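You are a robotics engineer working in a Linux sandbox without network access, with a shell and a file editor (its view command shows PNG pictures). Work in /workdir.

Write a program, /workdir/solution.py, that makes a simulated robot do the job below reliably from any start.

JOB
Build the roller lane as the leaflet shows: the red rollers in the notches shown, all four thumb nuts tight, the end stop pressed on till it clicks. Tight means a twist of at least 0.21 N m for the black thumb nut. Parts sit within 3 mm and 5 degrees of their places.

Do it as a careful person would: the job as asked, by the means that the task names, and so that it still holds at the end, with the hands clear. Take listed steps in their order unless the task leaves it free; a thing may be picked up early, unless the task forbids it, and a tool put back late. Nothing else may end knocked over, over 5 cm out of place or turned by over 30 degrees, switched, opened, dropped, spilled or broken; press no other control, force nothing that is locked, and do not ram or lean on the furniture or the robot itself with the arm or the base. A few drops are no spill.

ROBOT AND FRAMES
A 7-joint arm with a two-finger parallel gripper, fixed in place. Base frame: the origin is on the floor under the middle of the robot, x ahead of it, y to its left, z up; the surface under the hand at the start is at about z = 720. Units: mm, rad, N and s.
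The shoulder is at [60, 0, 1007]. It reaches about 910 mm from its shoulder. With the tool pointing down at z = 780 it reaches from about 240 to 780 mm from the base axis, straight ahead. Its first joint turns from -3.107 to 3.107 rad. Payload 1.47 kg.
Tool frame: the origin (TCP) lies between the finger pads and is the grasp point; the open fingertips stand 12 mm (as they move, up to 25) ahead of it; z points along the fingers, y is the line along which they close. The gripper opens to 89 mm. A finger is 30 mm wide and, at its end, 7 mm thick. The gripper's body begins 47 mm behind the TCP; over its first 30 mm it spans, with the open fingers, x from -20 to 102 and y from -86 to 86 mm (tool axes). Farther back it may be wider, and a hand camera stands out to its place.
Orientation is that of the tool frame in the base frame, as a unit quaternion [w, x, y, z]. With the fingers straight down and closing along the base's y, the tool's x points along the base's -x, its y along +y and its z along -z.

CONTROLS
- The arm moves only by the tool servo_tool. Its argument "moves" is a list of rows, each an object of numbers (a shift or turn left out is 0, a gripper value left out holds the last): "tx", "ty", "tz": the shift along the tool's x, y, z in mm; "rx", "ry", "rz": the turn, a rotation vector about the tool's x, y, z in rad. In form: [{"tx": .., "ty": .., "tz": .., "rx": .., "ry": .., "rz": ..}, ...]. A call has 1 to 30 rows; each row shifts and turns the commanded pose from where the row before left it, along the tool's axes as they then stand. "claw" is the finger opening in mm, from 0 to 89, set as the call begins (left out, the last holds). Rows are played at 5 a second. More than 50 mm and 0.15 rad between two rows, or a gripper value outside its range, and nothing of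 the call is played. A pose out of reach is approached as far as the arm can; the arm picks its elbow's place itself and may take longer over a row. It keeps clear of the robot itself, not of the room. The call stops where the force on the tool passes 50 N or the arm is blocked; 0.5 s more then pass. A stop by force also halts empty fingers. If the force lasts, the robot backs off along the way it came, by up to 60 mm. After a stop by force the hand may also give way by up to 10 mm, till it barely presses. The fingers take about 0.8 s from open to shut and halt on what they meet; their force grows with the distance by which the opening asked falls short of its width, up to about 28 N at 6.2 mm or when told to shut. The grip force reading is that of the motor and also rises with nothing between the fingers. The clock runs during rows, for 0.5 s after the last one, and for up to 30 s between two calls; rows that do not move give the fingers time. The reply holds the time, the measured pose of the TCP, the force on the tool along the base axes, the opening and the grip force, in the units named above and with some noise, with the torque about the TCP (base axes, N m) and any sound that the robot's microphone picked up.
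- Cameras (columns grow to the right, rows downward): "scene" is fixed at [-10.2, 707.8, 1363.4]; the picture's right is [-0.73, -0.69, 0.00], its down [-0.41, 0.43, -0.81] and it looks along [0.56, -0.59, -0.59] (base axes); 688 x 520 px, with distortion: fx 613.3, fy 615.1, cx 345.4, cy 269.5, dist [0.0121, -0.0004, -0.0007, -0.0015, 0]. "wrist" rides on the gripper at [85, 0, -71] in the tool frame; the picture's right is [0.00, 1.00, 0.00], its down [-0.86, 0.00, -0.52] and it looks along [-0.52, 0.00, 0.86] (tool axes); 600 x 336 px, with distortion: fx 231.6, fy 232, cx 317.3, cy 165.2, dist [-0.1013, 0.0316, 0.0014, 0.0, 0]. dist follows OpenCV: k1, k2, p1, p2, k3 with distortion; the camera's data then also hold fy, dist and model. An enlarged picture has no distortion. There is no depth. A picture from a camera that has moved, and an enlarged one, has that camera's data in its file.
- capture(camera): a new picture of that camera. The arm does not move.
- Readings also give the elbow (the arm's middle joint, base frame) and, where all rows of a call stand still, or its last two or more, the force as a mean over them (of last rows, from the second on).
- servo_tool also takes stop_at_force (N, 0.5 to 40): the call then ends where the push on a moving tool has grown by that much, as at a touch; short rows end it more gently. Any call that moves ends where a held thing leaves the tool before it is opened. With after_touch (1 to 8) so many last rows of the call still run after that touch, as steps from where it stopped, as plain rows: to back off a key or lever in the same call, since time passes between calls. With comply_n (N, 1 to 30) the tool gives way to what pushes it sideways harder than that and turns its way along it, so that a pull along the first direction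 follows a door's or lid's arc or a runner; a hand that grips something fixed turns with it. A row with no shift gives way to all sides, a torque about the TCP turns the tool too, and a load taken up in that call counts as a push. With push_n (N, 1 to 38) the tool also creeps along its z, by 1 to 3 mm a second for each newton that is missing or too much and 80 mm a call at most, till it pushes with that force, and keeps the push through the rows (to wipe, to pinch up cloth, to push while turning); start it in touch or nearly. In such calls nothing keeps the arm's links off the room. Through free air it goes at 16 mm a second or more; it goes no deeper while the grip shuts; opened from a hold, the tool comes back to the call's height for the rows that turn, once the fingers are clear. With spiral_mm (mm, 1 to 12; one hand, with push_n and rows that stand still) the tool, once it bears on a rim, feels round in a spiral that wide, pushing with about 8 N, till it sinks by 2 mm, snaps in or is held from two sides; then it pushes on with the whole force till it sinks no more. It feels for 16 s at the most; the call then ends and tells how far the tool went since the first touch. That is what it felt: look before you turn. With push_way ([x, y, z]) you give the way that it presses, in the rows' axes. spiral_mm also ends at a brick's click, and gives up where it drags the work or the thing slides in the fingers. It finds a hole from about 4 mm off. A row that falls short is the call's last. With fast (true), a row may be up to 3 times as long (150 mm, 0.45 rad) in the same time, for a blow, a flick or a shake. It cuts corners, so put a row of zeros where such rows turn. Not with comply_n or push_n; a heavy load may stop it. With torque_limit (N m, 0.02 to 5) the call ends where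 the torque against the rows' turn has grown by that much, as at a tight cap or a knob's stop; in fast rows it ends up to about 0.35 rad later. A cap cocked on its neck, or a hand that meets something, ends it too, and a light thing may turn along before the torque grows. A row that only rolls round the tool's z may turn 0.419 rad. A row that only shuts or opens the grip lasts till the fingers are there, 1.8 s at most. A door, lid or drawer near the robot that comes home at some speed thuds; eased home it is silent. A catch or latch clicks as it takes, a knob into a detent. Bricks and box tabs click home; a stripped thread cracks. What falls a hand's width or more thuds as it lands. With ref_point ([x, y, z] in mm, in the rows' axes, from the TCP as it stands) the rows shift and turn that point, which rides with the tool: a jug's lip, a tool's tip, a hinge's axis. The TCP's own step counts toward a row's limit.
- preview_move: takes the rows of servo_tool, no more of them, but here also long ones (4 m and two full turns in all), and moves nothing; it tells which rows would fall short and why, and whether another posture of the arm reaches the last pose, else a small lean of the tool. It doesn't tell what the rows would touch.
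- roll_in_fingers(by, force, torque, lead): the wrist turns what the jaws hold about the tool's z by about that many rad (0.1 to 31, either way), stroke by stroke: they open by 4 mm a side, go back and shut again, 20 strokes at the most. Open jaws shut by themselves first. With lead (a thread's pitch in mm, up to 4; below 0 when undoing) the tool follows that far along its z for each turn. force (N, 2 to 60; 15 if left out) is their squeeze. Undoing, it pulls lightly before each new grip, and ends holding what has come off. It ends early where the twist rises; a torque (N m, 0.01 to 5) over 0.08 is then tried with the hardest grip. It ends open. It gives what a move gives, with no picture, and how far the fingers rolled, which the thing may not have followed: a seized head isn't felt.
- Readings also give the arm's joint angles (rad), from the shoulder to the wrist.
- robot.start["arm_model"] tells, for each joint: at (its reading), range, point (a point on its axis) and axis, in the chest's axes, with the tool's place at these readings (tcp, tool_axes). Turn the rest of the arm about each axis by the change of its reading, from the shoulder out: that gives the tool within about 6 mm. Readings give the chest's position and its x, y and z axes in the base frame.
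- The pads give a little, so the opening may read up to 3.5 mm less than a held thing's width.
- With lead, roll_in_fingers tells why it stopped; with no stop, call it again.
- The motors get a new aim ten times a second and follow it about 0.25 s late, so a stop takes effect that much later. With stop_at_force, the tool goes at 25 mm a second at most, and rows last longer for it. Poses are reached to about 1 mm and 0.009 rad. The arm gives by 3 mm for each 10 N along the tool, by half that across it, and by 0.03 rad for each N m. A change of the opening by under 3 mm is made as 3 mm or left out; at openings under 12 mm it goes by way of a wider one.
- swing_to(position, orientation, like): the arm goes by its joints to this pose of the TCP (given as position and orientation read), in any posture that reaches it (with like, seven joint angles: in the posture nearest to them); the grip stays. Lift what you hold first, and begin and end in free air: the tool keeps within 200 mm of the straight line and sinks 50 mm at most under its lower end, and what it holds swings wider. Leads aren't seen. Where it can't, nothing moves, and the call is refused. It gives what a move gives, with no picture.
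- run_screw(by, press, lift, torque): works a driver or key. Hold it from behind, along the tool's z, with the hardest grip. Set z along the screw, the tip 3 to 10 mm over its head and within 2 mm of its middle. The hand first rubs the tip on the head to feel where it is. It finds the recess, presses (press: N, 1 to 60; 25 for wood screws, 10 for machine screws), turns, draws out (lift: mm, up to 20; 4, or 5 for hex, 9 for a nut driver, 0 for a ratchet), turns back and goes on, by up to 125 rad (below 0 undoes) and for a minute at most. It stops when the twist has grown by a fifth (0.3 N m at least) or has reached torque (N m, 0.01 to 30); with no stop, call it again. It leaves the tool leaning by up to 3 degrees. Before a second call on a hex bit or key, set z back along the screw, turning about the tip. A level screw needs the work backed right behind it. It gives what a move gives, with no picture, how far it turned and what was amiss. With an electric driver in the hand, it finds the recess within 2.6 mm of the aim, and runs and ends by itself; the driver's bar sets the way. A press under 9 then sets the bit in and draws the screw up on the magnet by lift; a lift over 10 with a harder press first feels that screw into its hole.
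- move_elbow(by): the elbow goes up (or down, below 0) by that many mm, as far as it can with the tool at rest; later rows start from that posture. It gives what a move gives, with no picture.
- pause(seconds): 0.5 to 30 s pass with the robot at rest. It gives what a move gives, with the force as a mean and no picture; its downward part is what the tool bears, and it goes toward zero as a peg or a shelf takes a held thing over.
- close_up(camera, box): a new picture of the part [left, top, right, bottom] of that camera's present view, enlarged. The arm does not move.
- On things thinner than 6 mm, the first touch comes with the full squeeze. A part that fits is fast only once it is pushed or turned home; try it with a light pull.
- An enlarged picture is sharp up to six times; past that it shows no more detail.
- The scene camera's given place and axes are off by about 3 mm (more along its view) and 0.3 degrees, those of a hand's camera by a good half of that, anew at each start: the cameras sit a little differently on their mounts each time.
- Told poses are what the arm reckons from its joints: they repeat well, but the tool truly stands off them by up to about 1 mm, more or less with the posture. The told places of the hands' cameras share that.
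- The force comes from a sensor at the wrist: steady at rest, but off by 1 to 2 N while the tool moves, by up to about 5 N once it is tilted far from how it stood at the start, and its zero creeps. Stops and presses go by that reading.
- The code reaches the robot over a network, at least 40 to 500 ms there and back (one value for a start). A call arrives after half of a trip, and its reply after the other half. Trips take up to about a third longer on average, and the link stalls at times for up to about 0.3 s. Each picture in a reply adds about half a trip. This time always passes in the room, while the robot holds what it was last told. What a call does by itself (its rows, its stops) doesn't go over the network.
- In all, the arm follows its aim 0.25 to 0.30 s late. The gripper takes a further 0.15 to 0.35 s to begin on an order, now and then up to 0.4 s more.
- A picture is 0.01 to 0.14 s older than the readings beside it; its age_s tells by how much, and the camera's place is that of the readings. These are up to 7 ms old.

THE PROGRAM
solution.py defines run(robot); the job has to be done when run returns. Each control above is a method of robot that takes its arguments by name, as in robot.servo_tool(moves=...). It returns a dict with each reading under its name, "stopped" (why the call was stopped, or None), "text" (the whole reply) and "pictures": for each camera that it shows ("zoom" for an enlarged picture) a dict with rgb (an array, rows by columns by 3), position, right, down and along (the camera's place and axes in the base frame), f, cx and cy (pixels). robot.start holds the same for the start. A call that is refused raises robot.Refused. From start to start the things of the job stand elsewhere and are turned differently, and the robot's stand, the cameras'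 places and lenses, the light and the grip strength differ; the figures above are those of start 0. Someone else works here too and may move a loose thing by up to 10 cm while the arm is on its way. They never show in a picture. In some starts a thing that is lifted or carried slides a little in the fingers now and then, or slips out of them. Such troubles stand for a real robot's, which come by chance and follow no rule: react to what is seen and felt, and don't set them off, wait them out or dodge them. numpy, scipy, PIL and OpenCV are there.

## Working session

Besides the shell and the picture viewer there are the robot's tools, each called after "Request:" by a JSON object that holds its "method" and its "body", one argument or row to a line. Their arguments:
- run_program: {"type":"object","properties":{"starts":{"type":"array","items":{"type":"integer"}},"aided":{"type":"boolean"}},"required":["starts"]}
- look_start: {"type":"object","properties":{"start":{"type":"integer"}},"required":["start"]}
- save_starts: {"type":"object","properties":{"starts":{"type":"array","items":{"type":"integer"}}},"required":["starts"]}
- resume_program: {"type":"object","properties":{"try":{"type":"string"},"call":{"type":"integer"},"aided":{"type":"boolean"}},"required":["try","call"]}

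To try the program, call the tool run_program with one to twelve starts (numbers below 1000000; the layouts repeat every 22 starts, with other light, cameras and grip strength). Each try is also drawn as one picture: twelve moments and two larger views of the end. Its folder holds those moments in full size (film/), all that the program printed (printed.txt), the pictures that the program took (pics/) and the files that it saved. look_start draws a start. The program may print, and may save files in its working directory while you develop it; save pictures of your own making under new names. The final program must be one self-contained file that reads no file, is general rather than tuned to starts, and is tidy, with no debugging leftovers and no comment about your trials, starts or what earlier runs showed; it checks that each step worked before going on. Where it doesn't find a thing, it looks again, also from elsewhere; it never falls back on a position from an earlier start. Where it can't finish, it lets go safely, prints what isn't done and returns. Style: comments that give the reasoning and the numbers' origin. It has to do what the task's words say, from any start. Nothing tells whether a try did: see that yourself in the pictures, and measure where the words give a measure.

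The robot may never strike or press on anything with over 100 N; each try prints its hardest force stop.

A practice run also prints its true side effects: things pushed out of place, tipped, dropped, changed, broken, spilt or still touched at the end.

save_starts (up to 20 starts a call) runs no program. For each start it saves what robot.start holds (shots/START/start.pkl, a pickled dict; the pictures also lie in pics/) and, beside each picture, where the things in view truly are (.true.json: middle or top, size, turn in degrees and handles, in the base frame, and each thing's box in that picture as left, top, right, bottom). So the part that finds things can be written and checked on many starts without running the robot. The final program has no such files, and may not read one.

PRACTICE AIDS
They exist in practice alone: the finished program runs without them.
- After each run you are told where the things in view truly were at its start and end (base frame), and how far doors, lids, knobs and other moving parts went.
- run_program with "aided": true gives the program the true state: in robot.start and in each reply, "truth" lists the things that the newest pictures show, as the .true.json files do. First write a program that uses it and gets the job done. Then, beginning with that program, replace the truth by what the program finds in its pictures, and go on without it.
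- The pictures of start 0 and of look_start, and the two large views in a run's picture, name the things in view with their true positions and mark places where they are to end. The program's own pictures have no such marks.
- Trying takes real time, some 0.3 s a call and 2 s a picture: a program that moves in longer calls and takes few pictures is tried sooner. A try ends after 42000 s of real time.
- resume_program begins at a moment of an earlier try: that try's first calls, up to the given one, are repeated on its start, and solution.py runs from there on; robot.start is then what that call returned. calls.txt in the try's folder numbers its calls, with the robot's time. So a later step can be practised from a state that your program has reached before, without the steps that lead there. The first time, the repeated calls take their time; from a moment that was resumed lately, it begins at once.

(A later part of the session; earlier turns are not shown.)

```bash
cd /workdir && cat src/60_job.py
```

```text
# ---------------------------------------------------------------------------------------------
# Getting about, and knowing where things are
# ---------------------------------------------------------------------------------------------
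SAFE = TABLE + MAT + PLATE + 76     # the hand travels above this: 10 mm over the tallest part
HOME = pose((480, 0, 1050), tool_axes(np.pi, (0, -0.35, 0)))    # sees the whole table ahead


class Workplace:
    """Knows where the lane and the loose parts are, and moves the hand among them."""

    def __init__(self, robot):
        self.arm = Arm(robot)
        self.lane = self.mat = self.leaflet = None
        self.loose = []
        self.doubtful, self.refuted = [], []    # what else looked like parts, and was not
        self.surveys = 0
        self.held = None            # the part in the fingers, with its pose in the tool's frame

    def room(self):
        return Room(self.lane, self.mat, self.leaflet, self.loose)

    def lowest(self, tool):
        corners = hand_boxes(round(self.arm.opening))[1].reshape(-1, 3)
        if self.held:
            corners = np.vstack([corners, self.held.corners()])
        return carry(tool, corners)[:, 2].min()

    def travel(self, goal, opening=None):
        """Takes the lowest route over the parts that is within reach and clear of everything."""
        arm = self.arm
        if arm.is_contorted() and not self.held:
            self.straighten()
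        options = {'claw': float(opening)} if opening else {}
        try:
            arm.move(*self.route_to(goal, opening), step=30.0 if self.held else 45.0, **options)
        except OutOfReach:
            self.straighten()
            arm.move(*self.route_to(goal, opening), step=30.0 if self.held else 45.0, **options)

    def route_to(self, goal, opening):
        arm, room, start = self.arm, self.room(), self.arm.aim

        def gap(tool):
            return min(room.clearance(tool, claw, self.held)
                       for claw in {arm.opening, opening or arm.opening})

        def over(tool, rise):
            return raised(tool, max(0.0, SAFE + rise - self.lowest(tool)))

        near = (np.linalg.norm(goal[:2, 3] - start[:2, 3]) < 25
                and angle_between(goal[:3, 0], start[:3, 0]) < 0.3)
        routes = [[goal]] if near else []
        routes += [[over(start, rise), over(goal, rise), goal] for rise in (0, 25, 70)]
        # Else by way of the open space over the mat, where the hand can turn freely.
        middle = (np.clip(self.mat.middle[0], 420, 520), (start[1, 3] + goal[1, 3]) / 2, SAFE + 110)
        routes.append([over(start, 0), pose(middle, start[:3, :3]), pose(middle, goal[:3, :3]),
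                       over(goal, 0), goal])
        least = min(8.0, gap(start), gap(goal)) - 0.5
        for route in routes:
            if all(arm.reaches(tool, 0.0, roll=False) and gap(tool) > least
                   for tool in arm.route(route, 20.0)):
                return route
        raise OutOfReach('there is no clear way for the hand')

    def rise(self, height, step):
        """Goes straight up until the hand and what it holds are above a height."""
        arm = self.arm
        goal = raised(arm.aim, max(0.0, height - self.lowest(arm.aim)))
        arm.follow(arm.path(arm.aim, goal, step))

    def straighten(self):
        """Draws the hand up and in as it is turned, then swings the arm into its plain posture."""
        arm = self.arm
        self.rise(SAFE + 20, 20.0)
        arm.follow(arm.path(arm.aim, pose(HOME[:3, 3], arm.aim[:3, :3])))
        arm.swing(HOME)

    def look(self, target, distance, yaw, off=0.15, lean=0.0, slant=(0, 0, 0), points=None):
        """Takes a picture of a target that appears `off` behind the fingers' direction.

        `lean` tips the hand away from the robot and `slant` moves the camera against that
        direction. Where that pose is not to be had, the nearest one that is will do."""
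        arm, room = self.arm, self.room()
        outward = unit(np.cross(target - arm.shoulder, UP))
        spins = ((0, 0), (np.pi, 0.01), (np.pi / 2, 0.8), (-np.pi / 2, 0.8))    # and their costs
        changes = sorted(
            (2 * (farther - 1) + abs(more - 0.01) + cost + 1 - share, farther, more, spin, share)
            for farther in (1, 1.3, 1.6) for more in 0.15 * np.arange(-2, 7)
            for spin, cost in spins for share in (1, 0.5, 0))
        for _, farther, more, spin, share in changes:
            axes = tool_axes(yaw + spin, outward * (lean + more))
            sight = unit(axes @ (-np.sin(off), 0, np.cos(off)) + np.multiply(share, slant))
            tool = pose(target - farther * distance * sight - axes @ arm.mount[:3, 3], axes)
            if (arm.reaches(tool) and self.lowest(tool) > SAFE
                    and room.clearance(tool, arm.opening, self.held) > 12):
                self.travel(tool)
                view = arm.view(points)
                if self.held:
                    view.hide(carry(view.tool, self.held.corners(1.0)))
                return view
        raise Setback('no place from which to look')

    def yaw_along(self, direction):
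        """Of the two yaws that lay the tool's x along a direction, the one nearer its present."""
        yaw = yaw_and_lean(self.arm.aim)[0]
        return yaw + wrap(2 * (heading(direction) - yaw)) / 2

    def find_lane(self):
        """Finds the bare plate from high up, looking to the sides too if need be."""
        for side in (0, 250, -250):
            self.arm.swing(shifted(HOME, (0, side, 0)))
            view = self.arm.view()
            arrow = find_plate(view)
            if arrow:
                self.lane = Lane(arrow.pose)
                self.mat = Part('mat', arrow.pose @ pose((0, MAT_Y, -PLATE)))
                return
        raise Setback('the base plate is not to be seen')

    def overlook(self):
        """Pictures from straight above of the mat and its surroundings, 340 mm up.

        Each further set is taken from other places, where glare and shadows fall differently."""
        self.arm.grip(OPEN)
        spots = [(-330, -130), (0, -130), (330, -130), (330, 90), (0, 90), (-330, 90)]
        aside = turn(0, 0, 2.4 * self.surveys) @ (0, 50 * bool(self.surveys), 0)
        spots = carry(self.mat.pose, np.c_[spots, np.zeros(6)] + aside)
        if abs(spots[0, 1] - self.arm.aim[1, 3]) > abs(spots[2, 1] - self.arm.aim[1, 3]):
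            spots = spots[[2, 1, 0, 5, 4, 3]]
        self.surveys += 1
        return [self.look(spot, 340, np.pi, off=0.35, lean=0.35) for spot in spots]

    def survey(self, views=None):
        """Finds the parts that are still loose: on the mat, or somewhat beyond it."""
        views = views or self.overlook()
        corners = carry(self.mat.pose, level_corners(np.add(MAT_HALF, BEYOND)))
        area = np.c_[corners.min(axis=0), corners.max(axis=0)][:2]
        left = collections.Counter(KIT) - collections.Counter(part.kind for part in self.lane.built)
        found = find_parts(views, area, left, self.lane)
        # What a close look has refuted before comes last, unless it is much clearer now.
        found.sort(key=lambda part: 0.25 * is_known([part], self.refuted) - part.quality)
        self.loose, self.doubtful = [], []
        for part in found:
            x, _, z = carry(inverse(self.leaflet), part.middle)
            if z > 0 or not LEAFLET[0][0] < x < LEAFLET[1][0]:      # else it is a drawing
                left[part.kind] -= 1
                (self.loose if left[part.kind] >= 0 else self.doubtful).append(part)

    def read_leaflet(self, views):
        """The red rollers' notches. The leaflet is looked for in the views, then all round."""
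        # The hand is turned sideways, so that the picture's long side reaches out to the leaflet.
        further = (self.look(carry(self.mat.pose, (x, y, 60)), 380, np.pi / 2, off=0.35,
                             slant=(0.5, 0, 0))
                   for y in (-230, 0) for x in (200, -200, 500, -500))
        for view in itertools.chain(views, further):
            reading = read_panel(view)
            if reading:
                self.leaflet = reading[1]
                along, _, facing, middle = self.leaflet[:3].T
                frame = carry(self.leaflet, level_corners(np.add(PANEL_HALF, 25)))
                close = read_panel(self.look(middle, 280, self.yaw_along(along), off=0.3,
                                             slant=-0.7 * facing * (1, 1, 0), points=frame))
                if close and close[0] == reading[0]:
                    self.leaflet = close[1]
                    return close[0]
        raise Setback('the leaflet could not be read')

    def stud_views(self):
        """Close-ups from above of the four corners. A held bar would hide what is right below."""
        yaw = self.yaw_along(self.lane.pose[:3, 0])
        spots = carry(self.lane.pose, np.c_[STUDS, np.full(4, 30)])
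        first = np.argmin(np.linalg.norm(spots - self.arm.aim[:3, 3], axis=1))
        slant = 0.3 * self.lane.pose[:3, 1] * bool(self.held and self.held.kind != 'nut')
        return [self.look(spot, 160, yaw, off=0.12,
                          slant=slant * np.sign(slant @ (spot - self.lane.middle)),
                          points=spot + box_points((-32, -32, -30), (32, 32, 30)))
                for spot in np.roll(spots, -first, axis=0)]

    def calibrate(self):
        """Measures the plate, and with it how the camera sits on the hand: both follow from
        seeing the same arrow and studs with the hand turned and leant in several ways."""
        arm, middle = self.arm, self.lane.middle
        frame = carry(self.lane.pose, box_points((-110, -50, 0), (110, 50, 0)))
        views = [self.look(middle, 230, yaw * np.pi, off=0.2, lean=lean, points=frame)
                 for yaw, lean in ((1.5, 0), (1, 0.4), (1, 0), (1, -0.3), (0.5, 0))]
        level = (5, 5, 0.3, 0.001, 0.001, 0.02)     # pictures alone tell its height less well
        arrow = fit(views, Part('arrow', self.lane.pose), level, (6, 4, 3, 2, 1, 1), arm.camera)
        self.lane = Lane(arrow.pose)
        self.lane = fit(views + self.stud_views(), self.lane, level, (2, 1.5, 1, 1), arm.camera)
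        if self.lane.quality < 0.6:
            raise Setback('the base plate could not be measured')

    def refind_lane(self):
        """Looks for the lane from high up, in case someone has moved it by up to 10 cm."""
        view = self.look(self.lane.middle, 340, np.pi, off=0.35, lean=0.35)
        starts = [self.lane.at(self.lane.pose @ pose((x, y, 0), turn(0, 0, yaw)))
                  for x, y in itertools.product(range(-100, 101, 25), repeat=2)
                  for yaw in (-0.15, 0, 0.15)]
        rough = sorted((fit([view], start, slides(20, 0.15), (20, 14, 9, 5)) for start in starts),
                       key=lambda lane: -lane.quality)
        self.lane = best_fit([view], rough[:10], slides(10, 0.05), (6, 4, 3, 2))

    def measure_lane(self):
        """Measures where the plate has slid to. Gives the close-ups that were taken."""
        for attempt in range(3):
            if attempt == 2:
                self.refind_lane()
            views = self.stud_views()
            starts = [self.lane.at(self.lane.pose),
                      fit(views, self.lane, slides(15, 0.06), (16, 11, 7, 4))]
            for start in starts:        # the parts have play; only the plate itself is exact
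                start.bare = True
            self.lane = best_fit(views, starts, slides(2, 0.01), (3, 2, 1, 1))
            self.lane.bare = False
            if self.lane.quality > 0.6:
                return views
        raise Setback('the lane is not where it was')

    def close_views(self, part):
        """Two close-ups of a part from either side; of a bar, one at each end."""
        lengthwise = part.kind in BARS + ROLLERS
        yaw = self.yaw_along(part.pose[:3, 0]) if lengthwise else np.pi + heading(part.middle)
        across, views = tool_axes(yaw)[:, 1], []
        for side in (1, -1):
            if part.kind in BARS:
                end = part.pose @ pose((side * (STUD_X - 25), 0, 0))
                frame = carry(end, box_points((-50, -25, -14), (50, 25, 14)))
                views.append(self.look(end[:3, 3], 190, yaw, slant=0.3 * side * across,
                                       points=frame))
            else:
                views.append(self.look(part.middle, 210, yaw, off=0.35 if lengthwise else 0.2,
                                       slant=0.45 * side * across, points=part.corners(16)))
        return views
```

```bash
cd /workdir && cat src/70_build.py
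```

```text
# ---------------------------------------------------------------------------------------------
# Building
# ---------------------------------------------------------------------------------------------
# The quality that a part has at the least in a close-up.
SURE = {'rail': 0.75, 'guide': 0.75, 'stop': 0.7, 'white': 0.55, 'red': 0.55, 'nut': 0.72}
# How far a part may be off in the fingers. The flat pads fix its place across them and two of
# its turns. A guide shows nothing by which to tell its place along itself.
IN_HAND = {'rail': (3, 0.7, 2, 0.01, 0.03, 0.002), 'guide': (0.01, 0.7, 2, 0.01, 0.03, 0.002),
           'white': (5, 0.7, 2, 1e-4, 0.08, 0.02), 'red': (5, 0.7, 2, 1e-4, 0.08, 0.02),
           'nut': (0.5, 2, 2, 0.04, 0.04, 1e-4), 'stop': (2, 2, 2, 0.05, 0.05, 0.05)}
# How far over its seat a part first meets the lane: at the studs' tops, the rails' or the tab's.
ENTRY = {'rail': STUD_TOP, 'guide': STUD_TOP - 28, 'white': 12.0, 'red': 12.0,
         'nut': STUD_TOP - 44 - THREAD, 'stop': 2 * TAB_HALF[2]}
# How closely it is lined up there, in mm and rad. A bar's holes leave 1 mm round studs that are
# 410 mm apart, while the notches' chamfers lead a roller in.
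PRECISION = {'rail': (0.35, 0.0015), 'guide': (0.35, 0.0015), 'white': (0.9, 0.02),
             'red': (0.9, 0.02), 'nut': (0.4, 0.02), 'stop': (0.4, 0.02)}
ATTEMPTS = 10
TIGHT = 0.3         # N m: the task's 0.21 with a margin for the error of the wrist's reading


def roller_seat(x):
    return pose((x, 0, AXLE_Z), turn(0, 0, np.pi / 2))


def offset(part, goal):
    """How far a part is from a goal: in mm, and in rad about the axes that tell."""
    miss = inverse(goal) @ part.pose
    axes = {'nut': [2], 'white': [0], 'red': [0]}.get(part.kind, [0, 2])
    return (np.linalg.norm(miss[:3, 3]),
            max(np.arccos(min(1, miss[2, 2] if axis == 2 else abs(miss[0, 0]))) for axis in axes))


class Builder(Workplace):
    """Puts the parts into the lane. Seats are poses in the lane's frame."""

    def __init__(self, robot):
        super().__init__(robot)
        self.origin = None          # where the held part lay
        self.width = 0.0            # and the width by which it is held
        self.at_seat = False        # whether a part may have been left on the present seat
        self.failed = []            # the tool's poses for grips that did not work

    def inspect(self, part):
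        """Takes a close look at a loose part. Gives it with its exact pose, and the views."""
        views = self.close_views(part)
        seen = best_fit(views, ways_to_lie(part), ROUGH[part.kind], (7, 5, 3, 2, 1.5, 1))
        self.loose = [other for other in self.loose if other is not part]
        if (min(support([view], seen) for view in views) < 0.8 * SURE[part.kind]
                or not has_colour(views, seen)):
            self.refuted.append(part)
            if part.quality > SURE[part.kind] + 0.1:    # it was plain to see, so it has been moved
                raise Setback('it is not where it was seen')
            return None, views
        if part.kind == 'stop':
            seen = self.right_way_up(seen)
        if part.kind == 'nut' and abs(seen.pose[2, 2]) > np.cos(0.13):
            # So small a tilt is the pictures' error: a nut rests flat, or tipped onto its rim.
            flat = turn_onto(seen.pose[:3, 2], UP * np.sign(seen.pose[2, 2])) @ seen.pose[:3, :3]
            seen = fit(views, seen.at(pose(seen.middle, flat)), (2, 2, 2, 1e-4, 1e-4, 1e-4),
                       (1.5, 1, 1))
        self.loose.append(seen)
        return seen, views

    def right_way_up(self, stop):
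        """Sets the end stop's z to point away from its socket, which shows as a dark hollow."""
        if stop.pose[:3, 2] @ (UP - 0.5 * unit(stop.middle * (1, 1, 0))) < 0:
            stop = stop.at(stop.pose @ turned(np.pi, 0, 0))     # z now points up, or at the robot
        end, axis = stop.pose @ pose((0, 0, HALF['stop'][2])), stop.pose[:3, 2]
        yaw = self.yaw_along(stop.pose[:3, 1])
        view = self.look(end[:3, 3], 200, yaw, slant=-axis * (1, 1, 0), points=stop.corners(5))
        hollow, rim = (
            np.median(view.colours(carry(end, [(x, y, 0) for x in (-3, 0, 3) for y in ys]))[:, 0])
            for ys in ((-7, 0, 7), (-22, -18, 18, 22)))
        return stop.at(stop.pose @ turned(np.pi * (abs(np.log(hollow / rim)) > 0.2), 0, 0))

    def pick(self, part, views, goals):
        """Picks a part up by a grip with which it can be set down at one of the goals."""
        arm, failed = self.arm, self.failed
        flat_nut = part.kind == 'nut' and abs(part.pose[2, 2]) > 0.999
        firm = (0.4,) * 3 + (0.001 if flat_nut else 0.4,) * 3
        for _ in range(3):
            grip = plan_grip(arm, self.room(), part, goals, failed)
            if not grip:
                raise Setback('the hand has no room to grip it')
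            _, tool, opening, self.width = grip
            self.failed = failed + [tool]
            self.travel(backed(tool, APPROACH), opening)
            view = arm.view(part.corners(10))       # it may have been moved meanwhile
            seen = fit(views + [view], part, np.multiply(ROUGH[part.kind], firm), (2.5, 1.5, 1))
            if support([view], seen) < 0.3:
                raise Setback('it is no longer where it was')
            tool = seen.pose @ inverse(part.pose) @ tool
            moved = np.abs(seen.corners() - part.corners()).max()
            self.loose[self.loose.index(part)] = part = seen
            if moved < 2.5:
                break
        arm.move(backed(tool, APPROACH - 5), rest=0)
        left = arm.feel(tool, 5.0, step=4.0)
        if left > 4:
            arm.move(backed(arm.aim, APPROACH - left))
            raise Setback('the fingers met something')
        if arm.reply['stopped']:        # they touch the table: do not scrape along it
            arm.move(raised(arm.aim, 1.0))
        arm.grip(0)
        if abs(arm.opening - self.width + 1) > 3.5:     # the pads give by up to 3.5 mm
            self.let_go(opening)
            raise Setback('the fingers missed it')
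        # Closing has squared the part up between the pads.
        hold = inverse(arm.tool) @ part.pose
        closing = (inverse(part.pose) @ tool)[:3, 1]
        squaring = turn_onto(hold[:3, :3] @ closing, np.array([0, 1.0, 0]))
        hold = pose(hold[:3, 3] * (1, 0, 1), squaring @ hold[:3, :3])
        self.loose.remove(part)
        self.held, self.origin, arm.holding = part.at(hold), part.pose, True
        arm.move(raised(arm.aim, 8), raised(arm.aim, 45), step=12.0)
        self.failed = failed

    def let_go(self, opening):
        arm, self.held = self.arm, None
        arm.grip(opening)
        # A hand that leans toward the robot may not reach all the way back.
        ways = (backed(arm.aim, distance) for distance in (APPROACH, 45, 30))
        ways = (way for way in ways if arm.reaches(way, 0.5, roll=False))
        arm.move(next(ways, backed(arm.aim, 20)), step=20.0)

    def measure_hold(self):
        """Measures how the part sits in the fingers, where it may have slid. Gives the view."""
        held = self.held.at(self.arm.tool @ self.held.pose)
        view = self.arm.view(held.corners(8))
        held, slack = held.at(view.tool @ self.held.pose), IN_HAND[held.kind]
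        seen = fit([view], held, slack, (3, 2, 1.5, 1, 1))
        if seen.quality < 1.2 * SURE[held.kind]:
            slid = [held.at(view.tool @ pose((x, 0, z), turn(0, tilt, 0)) @ self.held.pose)
                    for x in ((0,) if held.kind == 'guide' else (0, -5, 5))
                    for z in (0, 4) for tilt in (0, -0.12, 0.12)]
            other = best_fit([view], slid, np.multiply(slack, (1.5, 1, 1.5, 1, 2, 1)),
                             (6, 4, 3, 2, 1.5, 1, 1))
            seen = other if other.quality > seen.quality + 0.05 else seen
        if seen.quality < 0.7 * SURE[held.kind]:
            raise Setback('it does not sit in the fingers as it should')
        miss = inverse(held.pose) @ seen.pose
        if held.kind == 'guide' and abs(miss[2, 3]) < 4.5 and abs(miss[2, 0]) < 0.025:
            # A dark fringe makes a guide look wider, and so nearer and tilted, by that much.
            seen.pose = held.pose @ pose((0, miss[1, 3], 0), turn(0, 0, heading(miss[:3, 0])))
        self.held = seen.at(inverse(view.tool) @ seen.pose)
        return view

    def release_for(self, goals):
        release = plan_release(self.arm, self.room(), self.held, self.width, goals, self.arm.aim)
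        if not release:
            raise Setback('the hand has no room to set it down')
        return release[1:]

    def touch_down(self, goals):
        """Lowers the held part onto the table at one of the goals. Gives the opening to let go."""
        tool, opening = self.release_for(goals)
        self.travel(raised(tool, 40))
        self.arm.feel(raised(tool, -4), 4.0, step=3.0)
        return opening

    def set_down(self, goals):
        """Lays the held part on the table at one of the goals, and gives it as it lies."""
        opening = self.touch_down(goals)
        self.loose.append(self.held.at(self.arm.tool @ self.held.pose))
        self.let_go(opening)
        return self.loose[-1]

    def fetch(self, kind, seat):
        """Picks up the handiest part of a kind, if need be after laying it down another way."""
        room, goals = self.room(), [self.lane.pose @ seat]

        def difficulty(part):
            others = room.without(part).points
            crowding = 30 - np.clip(part.gap_to(others[others[:, 2] > TABLE + 8]).min(), 0, 30)
            in_the_way = room.floor(part.middle) > self.lane.middle[2] - 1      # on the lane
            return (crowding / 100 - part.quality - in_the_way
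                    + np.linalg.norm(part.middle - goals[0][:3, 3]) / 2000)

        sure, doubtful = ([part for part in parts if part.kind == kind]
                          for parts in (self.loose, self.doubtful))
        awkward = None
        for part in sorted(sure, key=difficulty) + doubtful[:5]:
            for _ in range(4):      # turning a part right over takes two stops on the way
                part, views = self.inspect(part)
                if not part:
                    break
                if plan_grip(self.arm, self.room(), part, goals):
                    return self.pick(part, views, goals)
                if part.fallen and self.tip_over(part, views):
                    raise Setback('it had fallen over')
                places = self.stopover(part, goals)
                if not places:
                    awkward = part
                    break
                self.pick(part, views, places)
                part = self.set_down(places)
        if not awkward:
            raise Setback('none is to be seen')
        self.drag_clear(awkward)
        raise Setback('the hand had no room to grip it')

    def free_places(self, part, up, gap=18):
        """For each free spot of the mat, a part's poses there with its axis `up` pointing up."""
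        room, height = self.room().without(part), np.abs(up) @ HALF[part.kind]
        # Before the lane and beside it, but not on the chocks between which the rollers lay.
        spots = [(0, 85), (-330, -120), (330, -120)]
        spots += [(0, y) for y in (135, 60, 110, 35, 72, 122, 97, 47)]
        if part.kind not in BARS:
            spots += itertools.product((-110, 110, -200, 200), (85, 135, 40))
        for x, y in spots:
            middle = carry(self.mat.pose, (x, y, height))
            places = [pose(middle, turn(0, 0, yaw) @ turn_onto(up, UP))
                      for yaw in np.radians(range(0, 360, 30))]
            places = [place for place in places if part.at(place).gap_to(room.points).min() > gap
                      and np.ptp(room.floor(part.at(place).corners())) == 0]
            if places:
                yield places

    def stopover(self, part, goals):
        """Free places to which a part can be moved now, and from which it can go on; or [].

        A nut that lay on its head is held by a corner of the pads. To stand it on its rim, the
        pads' other corner has to stay clear of the mat, so it is let go a few mm above that."""
        arm, room = self.arm, self.room()
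        if part.fallen or not plan_grip(arm, room, part, [raised(part.pose, 4)]):
            return []
        ups = np.eye(3)[::-1] if part.kind in ('nut', 'stop') else [UP]
        upright = next(self.free_places(part, UP), goals)
        for onward, drop, up in itertools.product((goals, upright), (0, 4, 7), ups):
            for places in itertools.islice(self.free_places(part, up), 4):
                if plan_grip(arm, room, part, [raised(place, drop) for place in places]):
                    places = [raised(place, drop) for place in places
                              if plan_grip(arm, room.without(part), part.at(place), onward)]
                    if places and plan_grip(arm, room, part, places):
                        return places
        return []

    def tip_over(self, part, views):
        """Turns a fallen bar by a quarter toward upright. False if there is no room for that.

        It can be rolled onto an edge by 41 degrees before a finger meets the mat, but a rail
        balances only at 60, and falls back between jaws that open at rest. So they open while
        the hand draws it along: the mat holds its edge back and the upper finger tips it."""
        arm, room, lying = self.arm, self.room(), np.round(part.pose[2, :3]) * (0, 1, 1)
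        up = np.cos(0.72) * lying + np.sin(0.72) * (UP if lying[1] else np.array([0, 1.0, 0]))
        others, ways = room.without(part).points, []
        for place in itertools.chain(*self.free_places(part, unit(up), 8)):
            draw = 30 * unit(place[:3, :3] @ lying * (1, 1, 0))
            ends = [place, shifted(place, draw)]
            gap = min(20, *(part.at(end).gap_to(others).min() for end in ends))
            grips = [gap > 8 and plan_grip(arm, room, part, [end]) for end in ends]
            if all(grips):
                ways.append((grips[0][0] + grips[1][0] - gap / 20, place, draw))
        if ways:
            _, place, draw = min(ways, key=lambda way: way[0])
            self.pick(part, views, [place])
            self.touch_down([raised(place, 2)])     # some slack for how it sits in the fingers
            self.held, arm.holding = None, False
            pressed = raised(arm.aim, -1.5)
            arm.move(pressed, shifted(pressed, draw), step=10.0, claw=self.width + 4.5)
            self.let_go(self.width + 10)
        return bool(ways)

    def drag_clear(self, part):
        """Drags a part away from its neighbours, with the shut fingertips on its top."""
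        arm, room = self.arm, self.room().without(part)
        heights = part.surface()[:, 2]
        others = room.points[room.points[:, 2] > heights.min() + 3]
        top = part.middle * (1, 1, 0) + UP * (heights.max() + tip_reach(0))
        across = heading(part.pose[:3, 0]) + np.pi / 2
        step = 180 if part.kind in BARS + ROLLERS else 30
        way = max((turn(0, 0, across + angle)[:, 0] for angle in np.radians(range(0, 360, step))),
                  key=lambda way: part.at(shifted(part.pose, 14 * way)).gap_to(others).min())
        for ahead, flip in itertools.product((-7, 0, 5, 10), (0, np.pi)):
            tool = pose(top + ahead * way, tool_axes(self.yaw_along(way) + flip))
            ends = [shifted(tool, way * along - 4 * UP) for along in (0, 28)]
            if arm.reaches(tool) and min(room.way_in(end, SHUT, 1) for end in ends) > 1:
                self.travel(raised(tool, 35), SHUT)
                arm.feel(raised(tool, -4), 3.0)
                pressed = raised(arm.aim, -3)       # about 5 N
                arm.move(pressed, shifted(pressed, 28 * way), step=4.0)
                return arm.move(raised(arm.aim, APPROACH), step=20.0)

    def insert(self, seat):
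        """Lowers the held part onto its seat and lets go of it."""
        arm, kind = self.arm, self.held.kind
        hover = ENTRY[kind] + 25
        for attempt in range(4):
            if attempt:
                self.measure_lane()
            self.travel(raised(self.release_for([self.lane.pose @ seat])[0], hover))
            self.measure_hold()
            self.check_lane(seat)
            tool, opening = self.release_for([self.lane.pose @ seat])
            self.travel(raised(tool, hover))
            if arm.feel(raised(tool, ENTRY[kind] + 6), 6.0, step=4.0) > 4:
                raise Setback('something is in its way')
            arm.settle(raised(tool, ENTRY[kind] + 4), *PRECISION[kind])
            self.at_seat, arm.snapped = True, False
            if self.lower(tool):
                return self.let_go(opening)
            arm.move(raised(tool, hover), step=10.0)
        raise Setback('it does not go in')

    def check_lane(self, seat):
        """Makes sure from where the hand is that the lane still stands where it was measured."""
        view = self.arm.view()
        view.hide(carry(view.tool, self.held.corners(1.0)))
        seen = fit([view], self.lane, slides(2, 0.005), (4, 2.5, 1.5, 1))
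        if seen.quality < 0.35 or np.linalg.norm((seen.pose - self.lane.pose) @ seat[:, 3]) > 1.2:
            self.measure_lane()

    def lower(self, tool):
        """Feels the held part down to its seat. False if it is caught on the way."""
        arm, kind = self.arm, self.held.kind
        if kind in BARS:
            # A bar that rests on one stud hardly pushes back, but it pries at the wrist.
            _, before = arm.load()
            if arm.feel(raised(tool, ENTRY[kind] - 5), 4.0, step=1.5) > 2:
                return False
            if np.linalg.norm(arm.load()[1] - before) > 0.15:
                return False
        # Once they are half way on, a bar or nut stays on its studs and the end stop on its tab.
        enough = {'nut': 5.0, 'stop': 11.0, 'rail': 6.0, 'guide': 6.0}.get(kind, 2.0)
        arm.feel(raised(tool, -2), 4.0, step=3.0 if kind in BARS else 1.5)
        if arm.tool[2, 3] - tool[2, 3] > enough:
            if kind in ('nut', 'stop'):
                arm.find_hole(6.0)
            else:
                arm.feel(raised(tool, -2), 7.0, step=1.5)
        return arm.tool[2, 3] - tool[2, 3] <= enough

    def seen_on_seat(self, kind, seat, views, play=0.0):
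        """The part on a seat within the task's 3 mm and 5 degrees, or `play` higher; or None."""
        goal = self.lane.pose @ seat
        roll, spin = (1e-4 if is_round else 0.02 for is_round in (kind in ROLLERS, kind == 'nut'))
        starts = [Part(kind, raised(goal, up)) for up in np.arange(0, play + 1, 3)]
        seen = best_fit(views, starts, (1.5, 1.5, 1.5, roll, 0.02, spin), (3, 2, 1.5, 1))
        distance, angle = offset(seen, raised(goal, np.clip(seen.middle[2] - goal[2, 3], 0, play)))
        if (seen.quality > SURE[kind] + 0.03 and distance < 3 and angle < np.radians(5)
                and has_colour(views, seen)):
            return seen
        return None

    def confirm(self, kind, seat):
        """Measures the lane anew, and notes the part as built if it sits on its seat."""
        if kind not in ROLLERS:     # those are too light a touch to move the plate
            self.lane.built.append(Part(kind, seat))
            try:
                views = self.measure_lane()
            finally:
                self.lane.built.pop()
        if kind not in BARS:
            views = self.close_views(Part(kind, self.lane.pose @ seat))
        seen = self.seen_on_seat(kind, seat, views)
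        if not seen:
            raise Setback('it does not sit in its place')
        self.lane.built.append(seen.at(inverse(self.lane.pose) @ seen.pose))

    def tighten(self, seat):
        """Screws down the nut that sits on the stud over a seat."""
        arm, stud = self.arm, carry(self.lane.pose, seat[:3, 3])
        # With their tips 8 mm over the guide, the fingers hold the head all the way down.
        tool = pose(stud + UP * tip_reach(28), tool_axes(np.pi + heading(stud)))
        self.travel(raised(tool, 34), 42)
        arm.settle(raised(tool, 20), 0.4)
        if arm.feel(tool, 5.0) > 3:
            raise Setback('the fingers met something')
        tight = False
        for _ in range(8):      # a call rolls about 17 rad, and the thread takes 38
            # The nut is tight once a fresh grip meets the twist at once, or slips just short of it.
            reply = arm.roll(1.0 if tight else 31.0, TIGHT)
            slip = re.search(r'about ([\d.]+) N m', str(reply['stopped']))
            again = tight
            tight = 'torque' in str(reply['stopped']) or bool(slip and float(slip[1]) > 0.8 * TIGHT)
            if tight and again and abs(reply['fingers rolled']) < 0.5:
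                return arm.move(raised(arm.aim, APPROACH), step=20.0)
            if arm.opening < 30:
                raise Setback('the fingers missed it')
            arm.move(tool)      # the hand wanders by a millimetre or two in each call
        raise Setback('it does not come tight')

    def press(self, seat):
        """Presses the end stop home with the shut fingers."""
        arm = self.arm
        top = carry(self.lane.pose @ seat, (0, 0, HALF['stop'][2]))
        tool = pose(top + UP * tip_reach(0), tool_axes(self.yaw_along(self.lane.pose[:3, 0])))
        if not arm.snapped:
            self.travel(raised(tool, 35), SHUT)
            arm.move(raised(tool, 14), step=12.0)
            zero = arm.load()[0]
            if arm.feel(raised(tool, -8), 3.0) > 3:
                arm.bear_down(zero, 43.0)       # a push fit takes up to 35 N; the arm stops at 50
            arm.move(raised(arm.aim, APPROACH), step=20.0)
        if not arm.snapped:
            raise Setback('it does not click')

    def slide(self, roller, shift):
        """Shifts a seated roller along its axis. The fingertips go just past its widest."""
        arm, width = self.arm, 2 * HALF[roller.kind][1]
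        tool = pose(roller.middle + UP * (tip_reach(width) - 1),
                    tool_axes(self.yaw_along(roller.pose[:3, 0])))
        self.travel(raised(tool, 40), width + 6)
        arm.settle(raised(tool, 20), 0.6)
        if arm.feel(tool, 4.0) > 3:
            raise Setback('the fingers met something')
        arm.grip(0)
        arm.move(shifted(arm.aim, shift * roller.pose[:3, 0]))
        self.let_go(width + 6)

    def centre_rollers(self):
        """Slides back the rollers that have crept along their axes as the nuts shook the plate."""
        self.measure_lane()
        yaw = self.yaw_along(self.lane.pose[:3, 0])
        for notches in (NOTCHES[:3], NOTCHES[3:7], NOTCHES[7:]):
            seats = [Part('white', self.lane.pose @ roller_seat(x)) for x in notches]
            frame = np.vstack([seat.corners(6) for seat in seats])
            for limit in (1.2, 1.5, 2.0, 2.5):      # the task allows 3 mm
                view = self.look(frame.mean(axis=0), 220, yaw, off=0.25, points=frame)
                seen = [fit([view], seat, (4, 1, 0.5, 1e-4, 0.003, 0.01), (5, 3, 2, 1, 1))
                        for seat in seats]
                if min(roller.quality for roller in seen) < 0.7 * SURE['white']:
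                    raise Setback('a roller is not to be seen in its notch')
                shifts = [(seat.middle - roller.middle) @ seat.pose[:3, 0]
                          for seat, roller in zip(seats, seen)]
                if np.abs(shifts).max() < limit:
                    break
                for roller, shift in zip(seen, shifts):
                    if abs(shift) >= limit:
                        self.slide(roller, shift)
            else:
                raise Setback('a roller stays off centre')

    def install(self, kind, seat):
        loose_seat = raised(seat, THREAD) if kind == 'nut' else seat
        seated = None
        if self.at_seat:            # a nut or the end stop may stand there, not yet home
            views = self.close_views(Part(kind, self.lane.pose @ seat))
            seated = self.seen_on_seat(kind, seat, views, play=12.0 * (kind in ('nut', 'stop')))
        if seated:                  # it went in at an earlier attempt
            self.loose = [part for part in self.loose if seated.gap_to(part.middle) > 8]
        else:
            self.at_seat = False
            self.fetch(kind, loose_seat)
            self.insert(loose_seat)
        if kind == 'nut':
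            self.tighten(seat)
        elif kind == 'stop':
            self.press(seat)
        self.confirm(kind, seat)
        self.at_seat = False

    def empty_hand(self):
        """Lays a held part back where it was or on a free spot, and raises the hand."""
        arm = self.arm
        self.rise(SAFE, 12.0)
        if self.held and arm.holding:
            places = [self.origin] + next(self.free_places(self.held, UP), [])
            # If it has slid so deep that the fingers meet the table first, it drops a little.
            for drop in (0, 5, 12):
                goals = [raised(place, drop) for place in places]
                if plan_release(arm, self.room(), self.held, self.width, goals, arm.aim):
                    break
            self.set_down(goals)
        self.held = None
        self.straighten()

    def recover(self):
        """After a setback: empties the hand and looks at everything anew."""
        self.empty_hand()
        self.measure_lane()
        self.survey()

    def prepare(self):
        """Finds the plate and the parts, and reads the leaflet. Gives its steps as (kind, seat)."""
        self.find_lane()
        views = self.overlook()
        reds = self.read_leaflet(views)
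        self.calibrate()
        self.mat = fit(views, Part('mat', self.lane.pose @ pose((0, MAT_Y, -PLATE))),
                       slides(8, 0.02), (8, 5, 3, 2))
        self.survey(views)
        rail, guide, nut = 2 * HALF['rail'][2], 2 * HALF['guide'][2], 2 * HALF['nut'][2]
        sides = (-STUD_Y, STUD_Y)
        notches = reds + [notch for notch in range(len(NOTCHES)) if notch not in reds]
        return ([('rail', pose((0, y, rail / 2))) for y in sides]
                + [('red' if notch in reds else 'white', roller_seat(NOTCHES[notch]))
                   for notch in notches]
                + [('guide', pose((0, y, rail + guide / 2))) for y in sides]
                + [('nut', pose((x, y, rail + guide + nut / 2))) for x, y in STUDS]
                + [('stop', pose((TAB_X, 0, HALF['stop'][2])))])

    def persist(self, name, action, recover=None):
        """Tries an action until it works, and gives its result. Raises GivenUp if it never does."""
        for attempt in range(ATTEMPTS):
            try:
                if attempt and recover:
                    recover()
                return action()
            # A picture that shows too little can also leave the arithmetic without an answer.
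            except (Setback, self.arm.robot.Refused,
                    ValueError, LookupError, ArithmeticError, cv2.error) as setback:
                print('%s: %s' % (name, setback))
        raise GivenUp(name)


def run(robot):
    builder = Builder(robot)
    steps = []
    try:
        steps = builder.persist('getting ready', builder.prepare)
        while steps:
            kind, seat = steps[0]
            if kind == 'stop':      # it will leave the fingers no room at the first roller
                builder.persist('centring the rollers', builder.centre_rollers, builder.recover)
            builder.persist(NAMES[kind], lambda: builder.install(kind, seat), builder.recover)
            steps.pop(0)
        print('The lane is built.')
    except GivenUp as step:
        print('Gave up at: %s. Not built: %s.'
              % (step, ', '.join(NAMES[kind] for kind, _ in steps) or 'anything'))
    try:
        builder.persist('clearing the hand', builder.empty_hand)
    except GivenUp:
        print('The hand could not be drawn clear.')
```

Request:
{"method": "save_starts", "body": {
  "starts": [12,13,14,15,16,17,18,19,20,21]
}}

```text
shots/12: start.pkl, pics/000_scene.true.json, pics/000_wrist.true.json
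shots/13: start.pkl, pics/000_scene.true.json, pics/000_wrist.true.json
shots/14: start.pkl, pics/000_scene.true.json, pics/000_wrist.true.json
shots/15: start.pkl, pics/000_scene.true.json, pics/000_wrist.true.json
shots/16: start.pkl, pics/000_scene.true.json, pics/000_wrist.true.json
shots/17: start.pkl, pics/000_scene.true.json, pics/000_wrist.true.json
shots/18: start.pkl, pics/000_scene.true.json, pics/000_wrist.true.json
shots/19: start.pkl, pics/000_scene.true.json, pics/000_wrist.true.json
shots/20: start.pkl, pics/000_scene.true.json, pics/000_wrist.true.json
shots/21: start.pkl, pics/000_scene.true.json, pics/000_wrist.true.json
```

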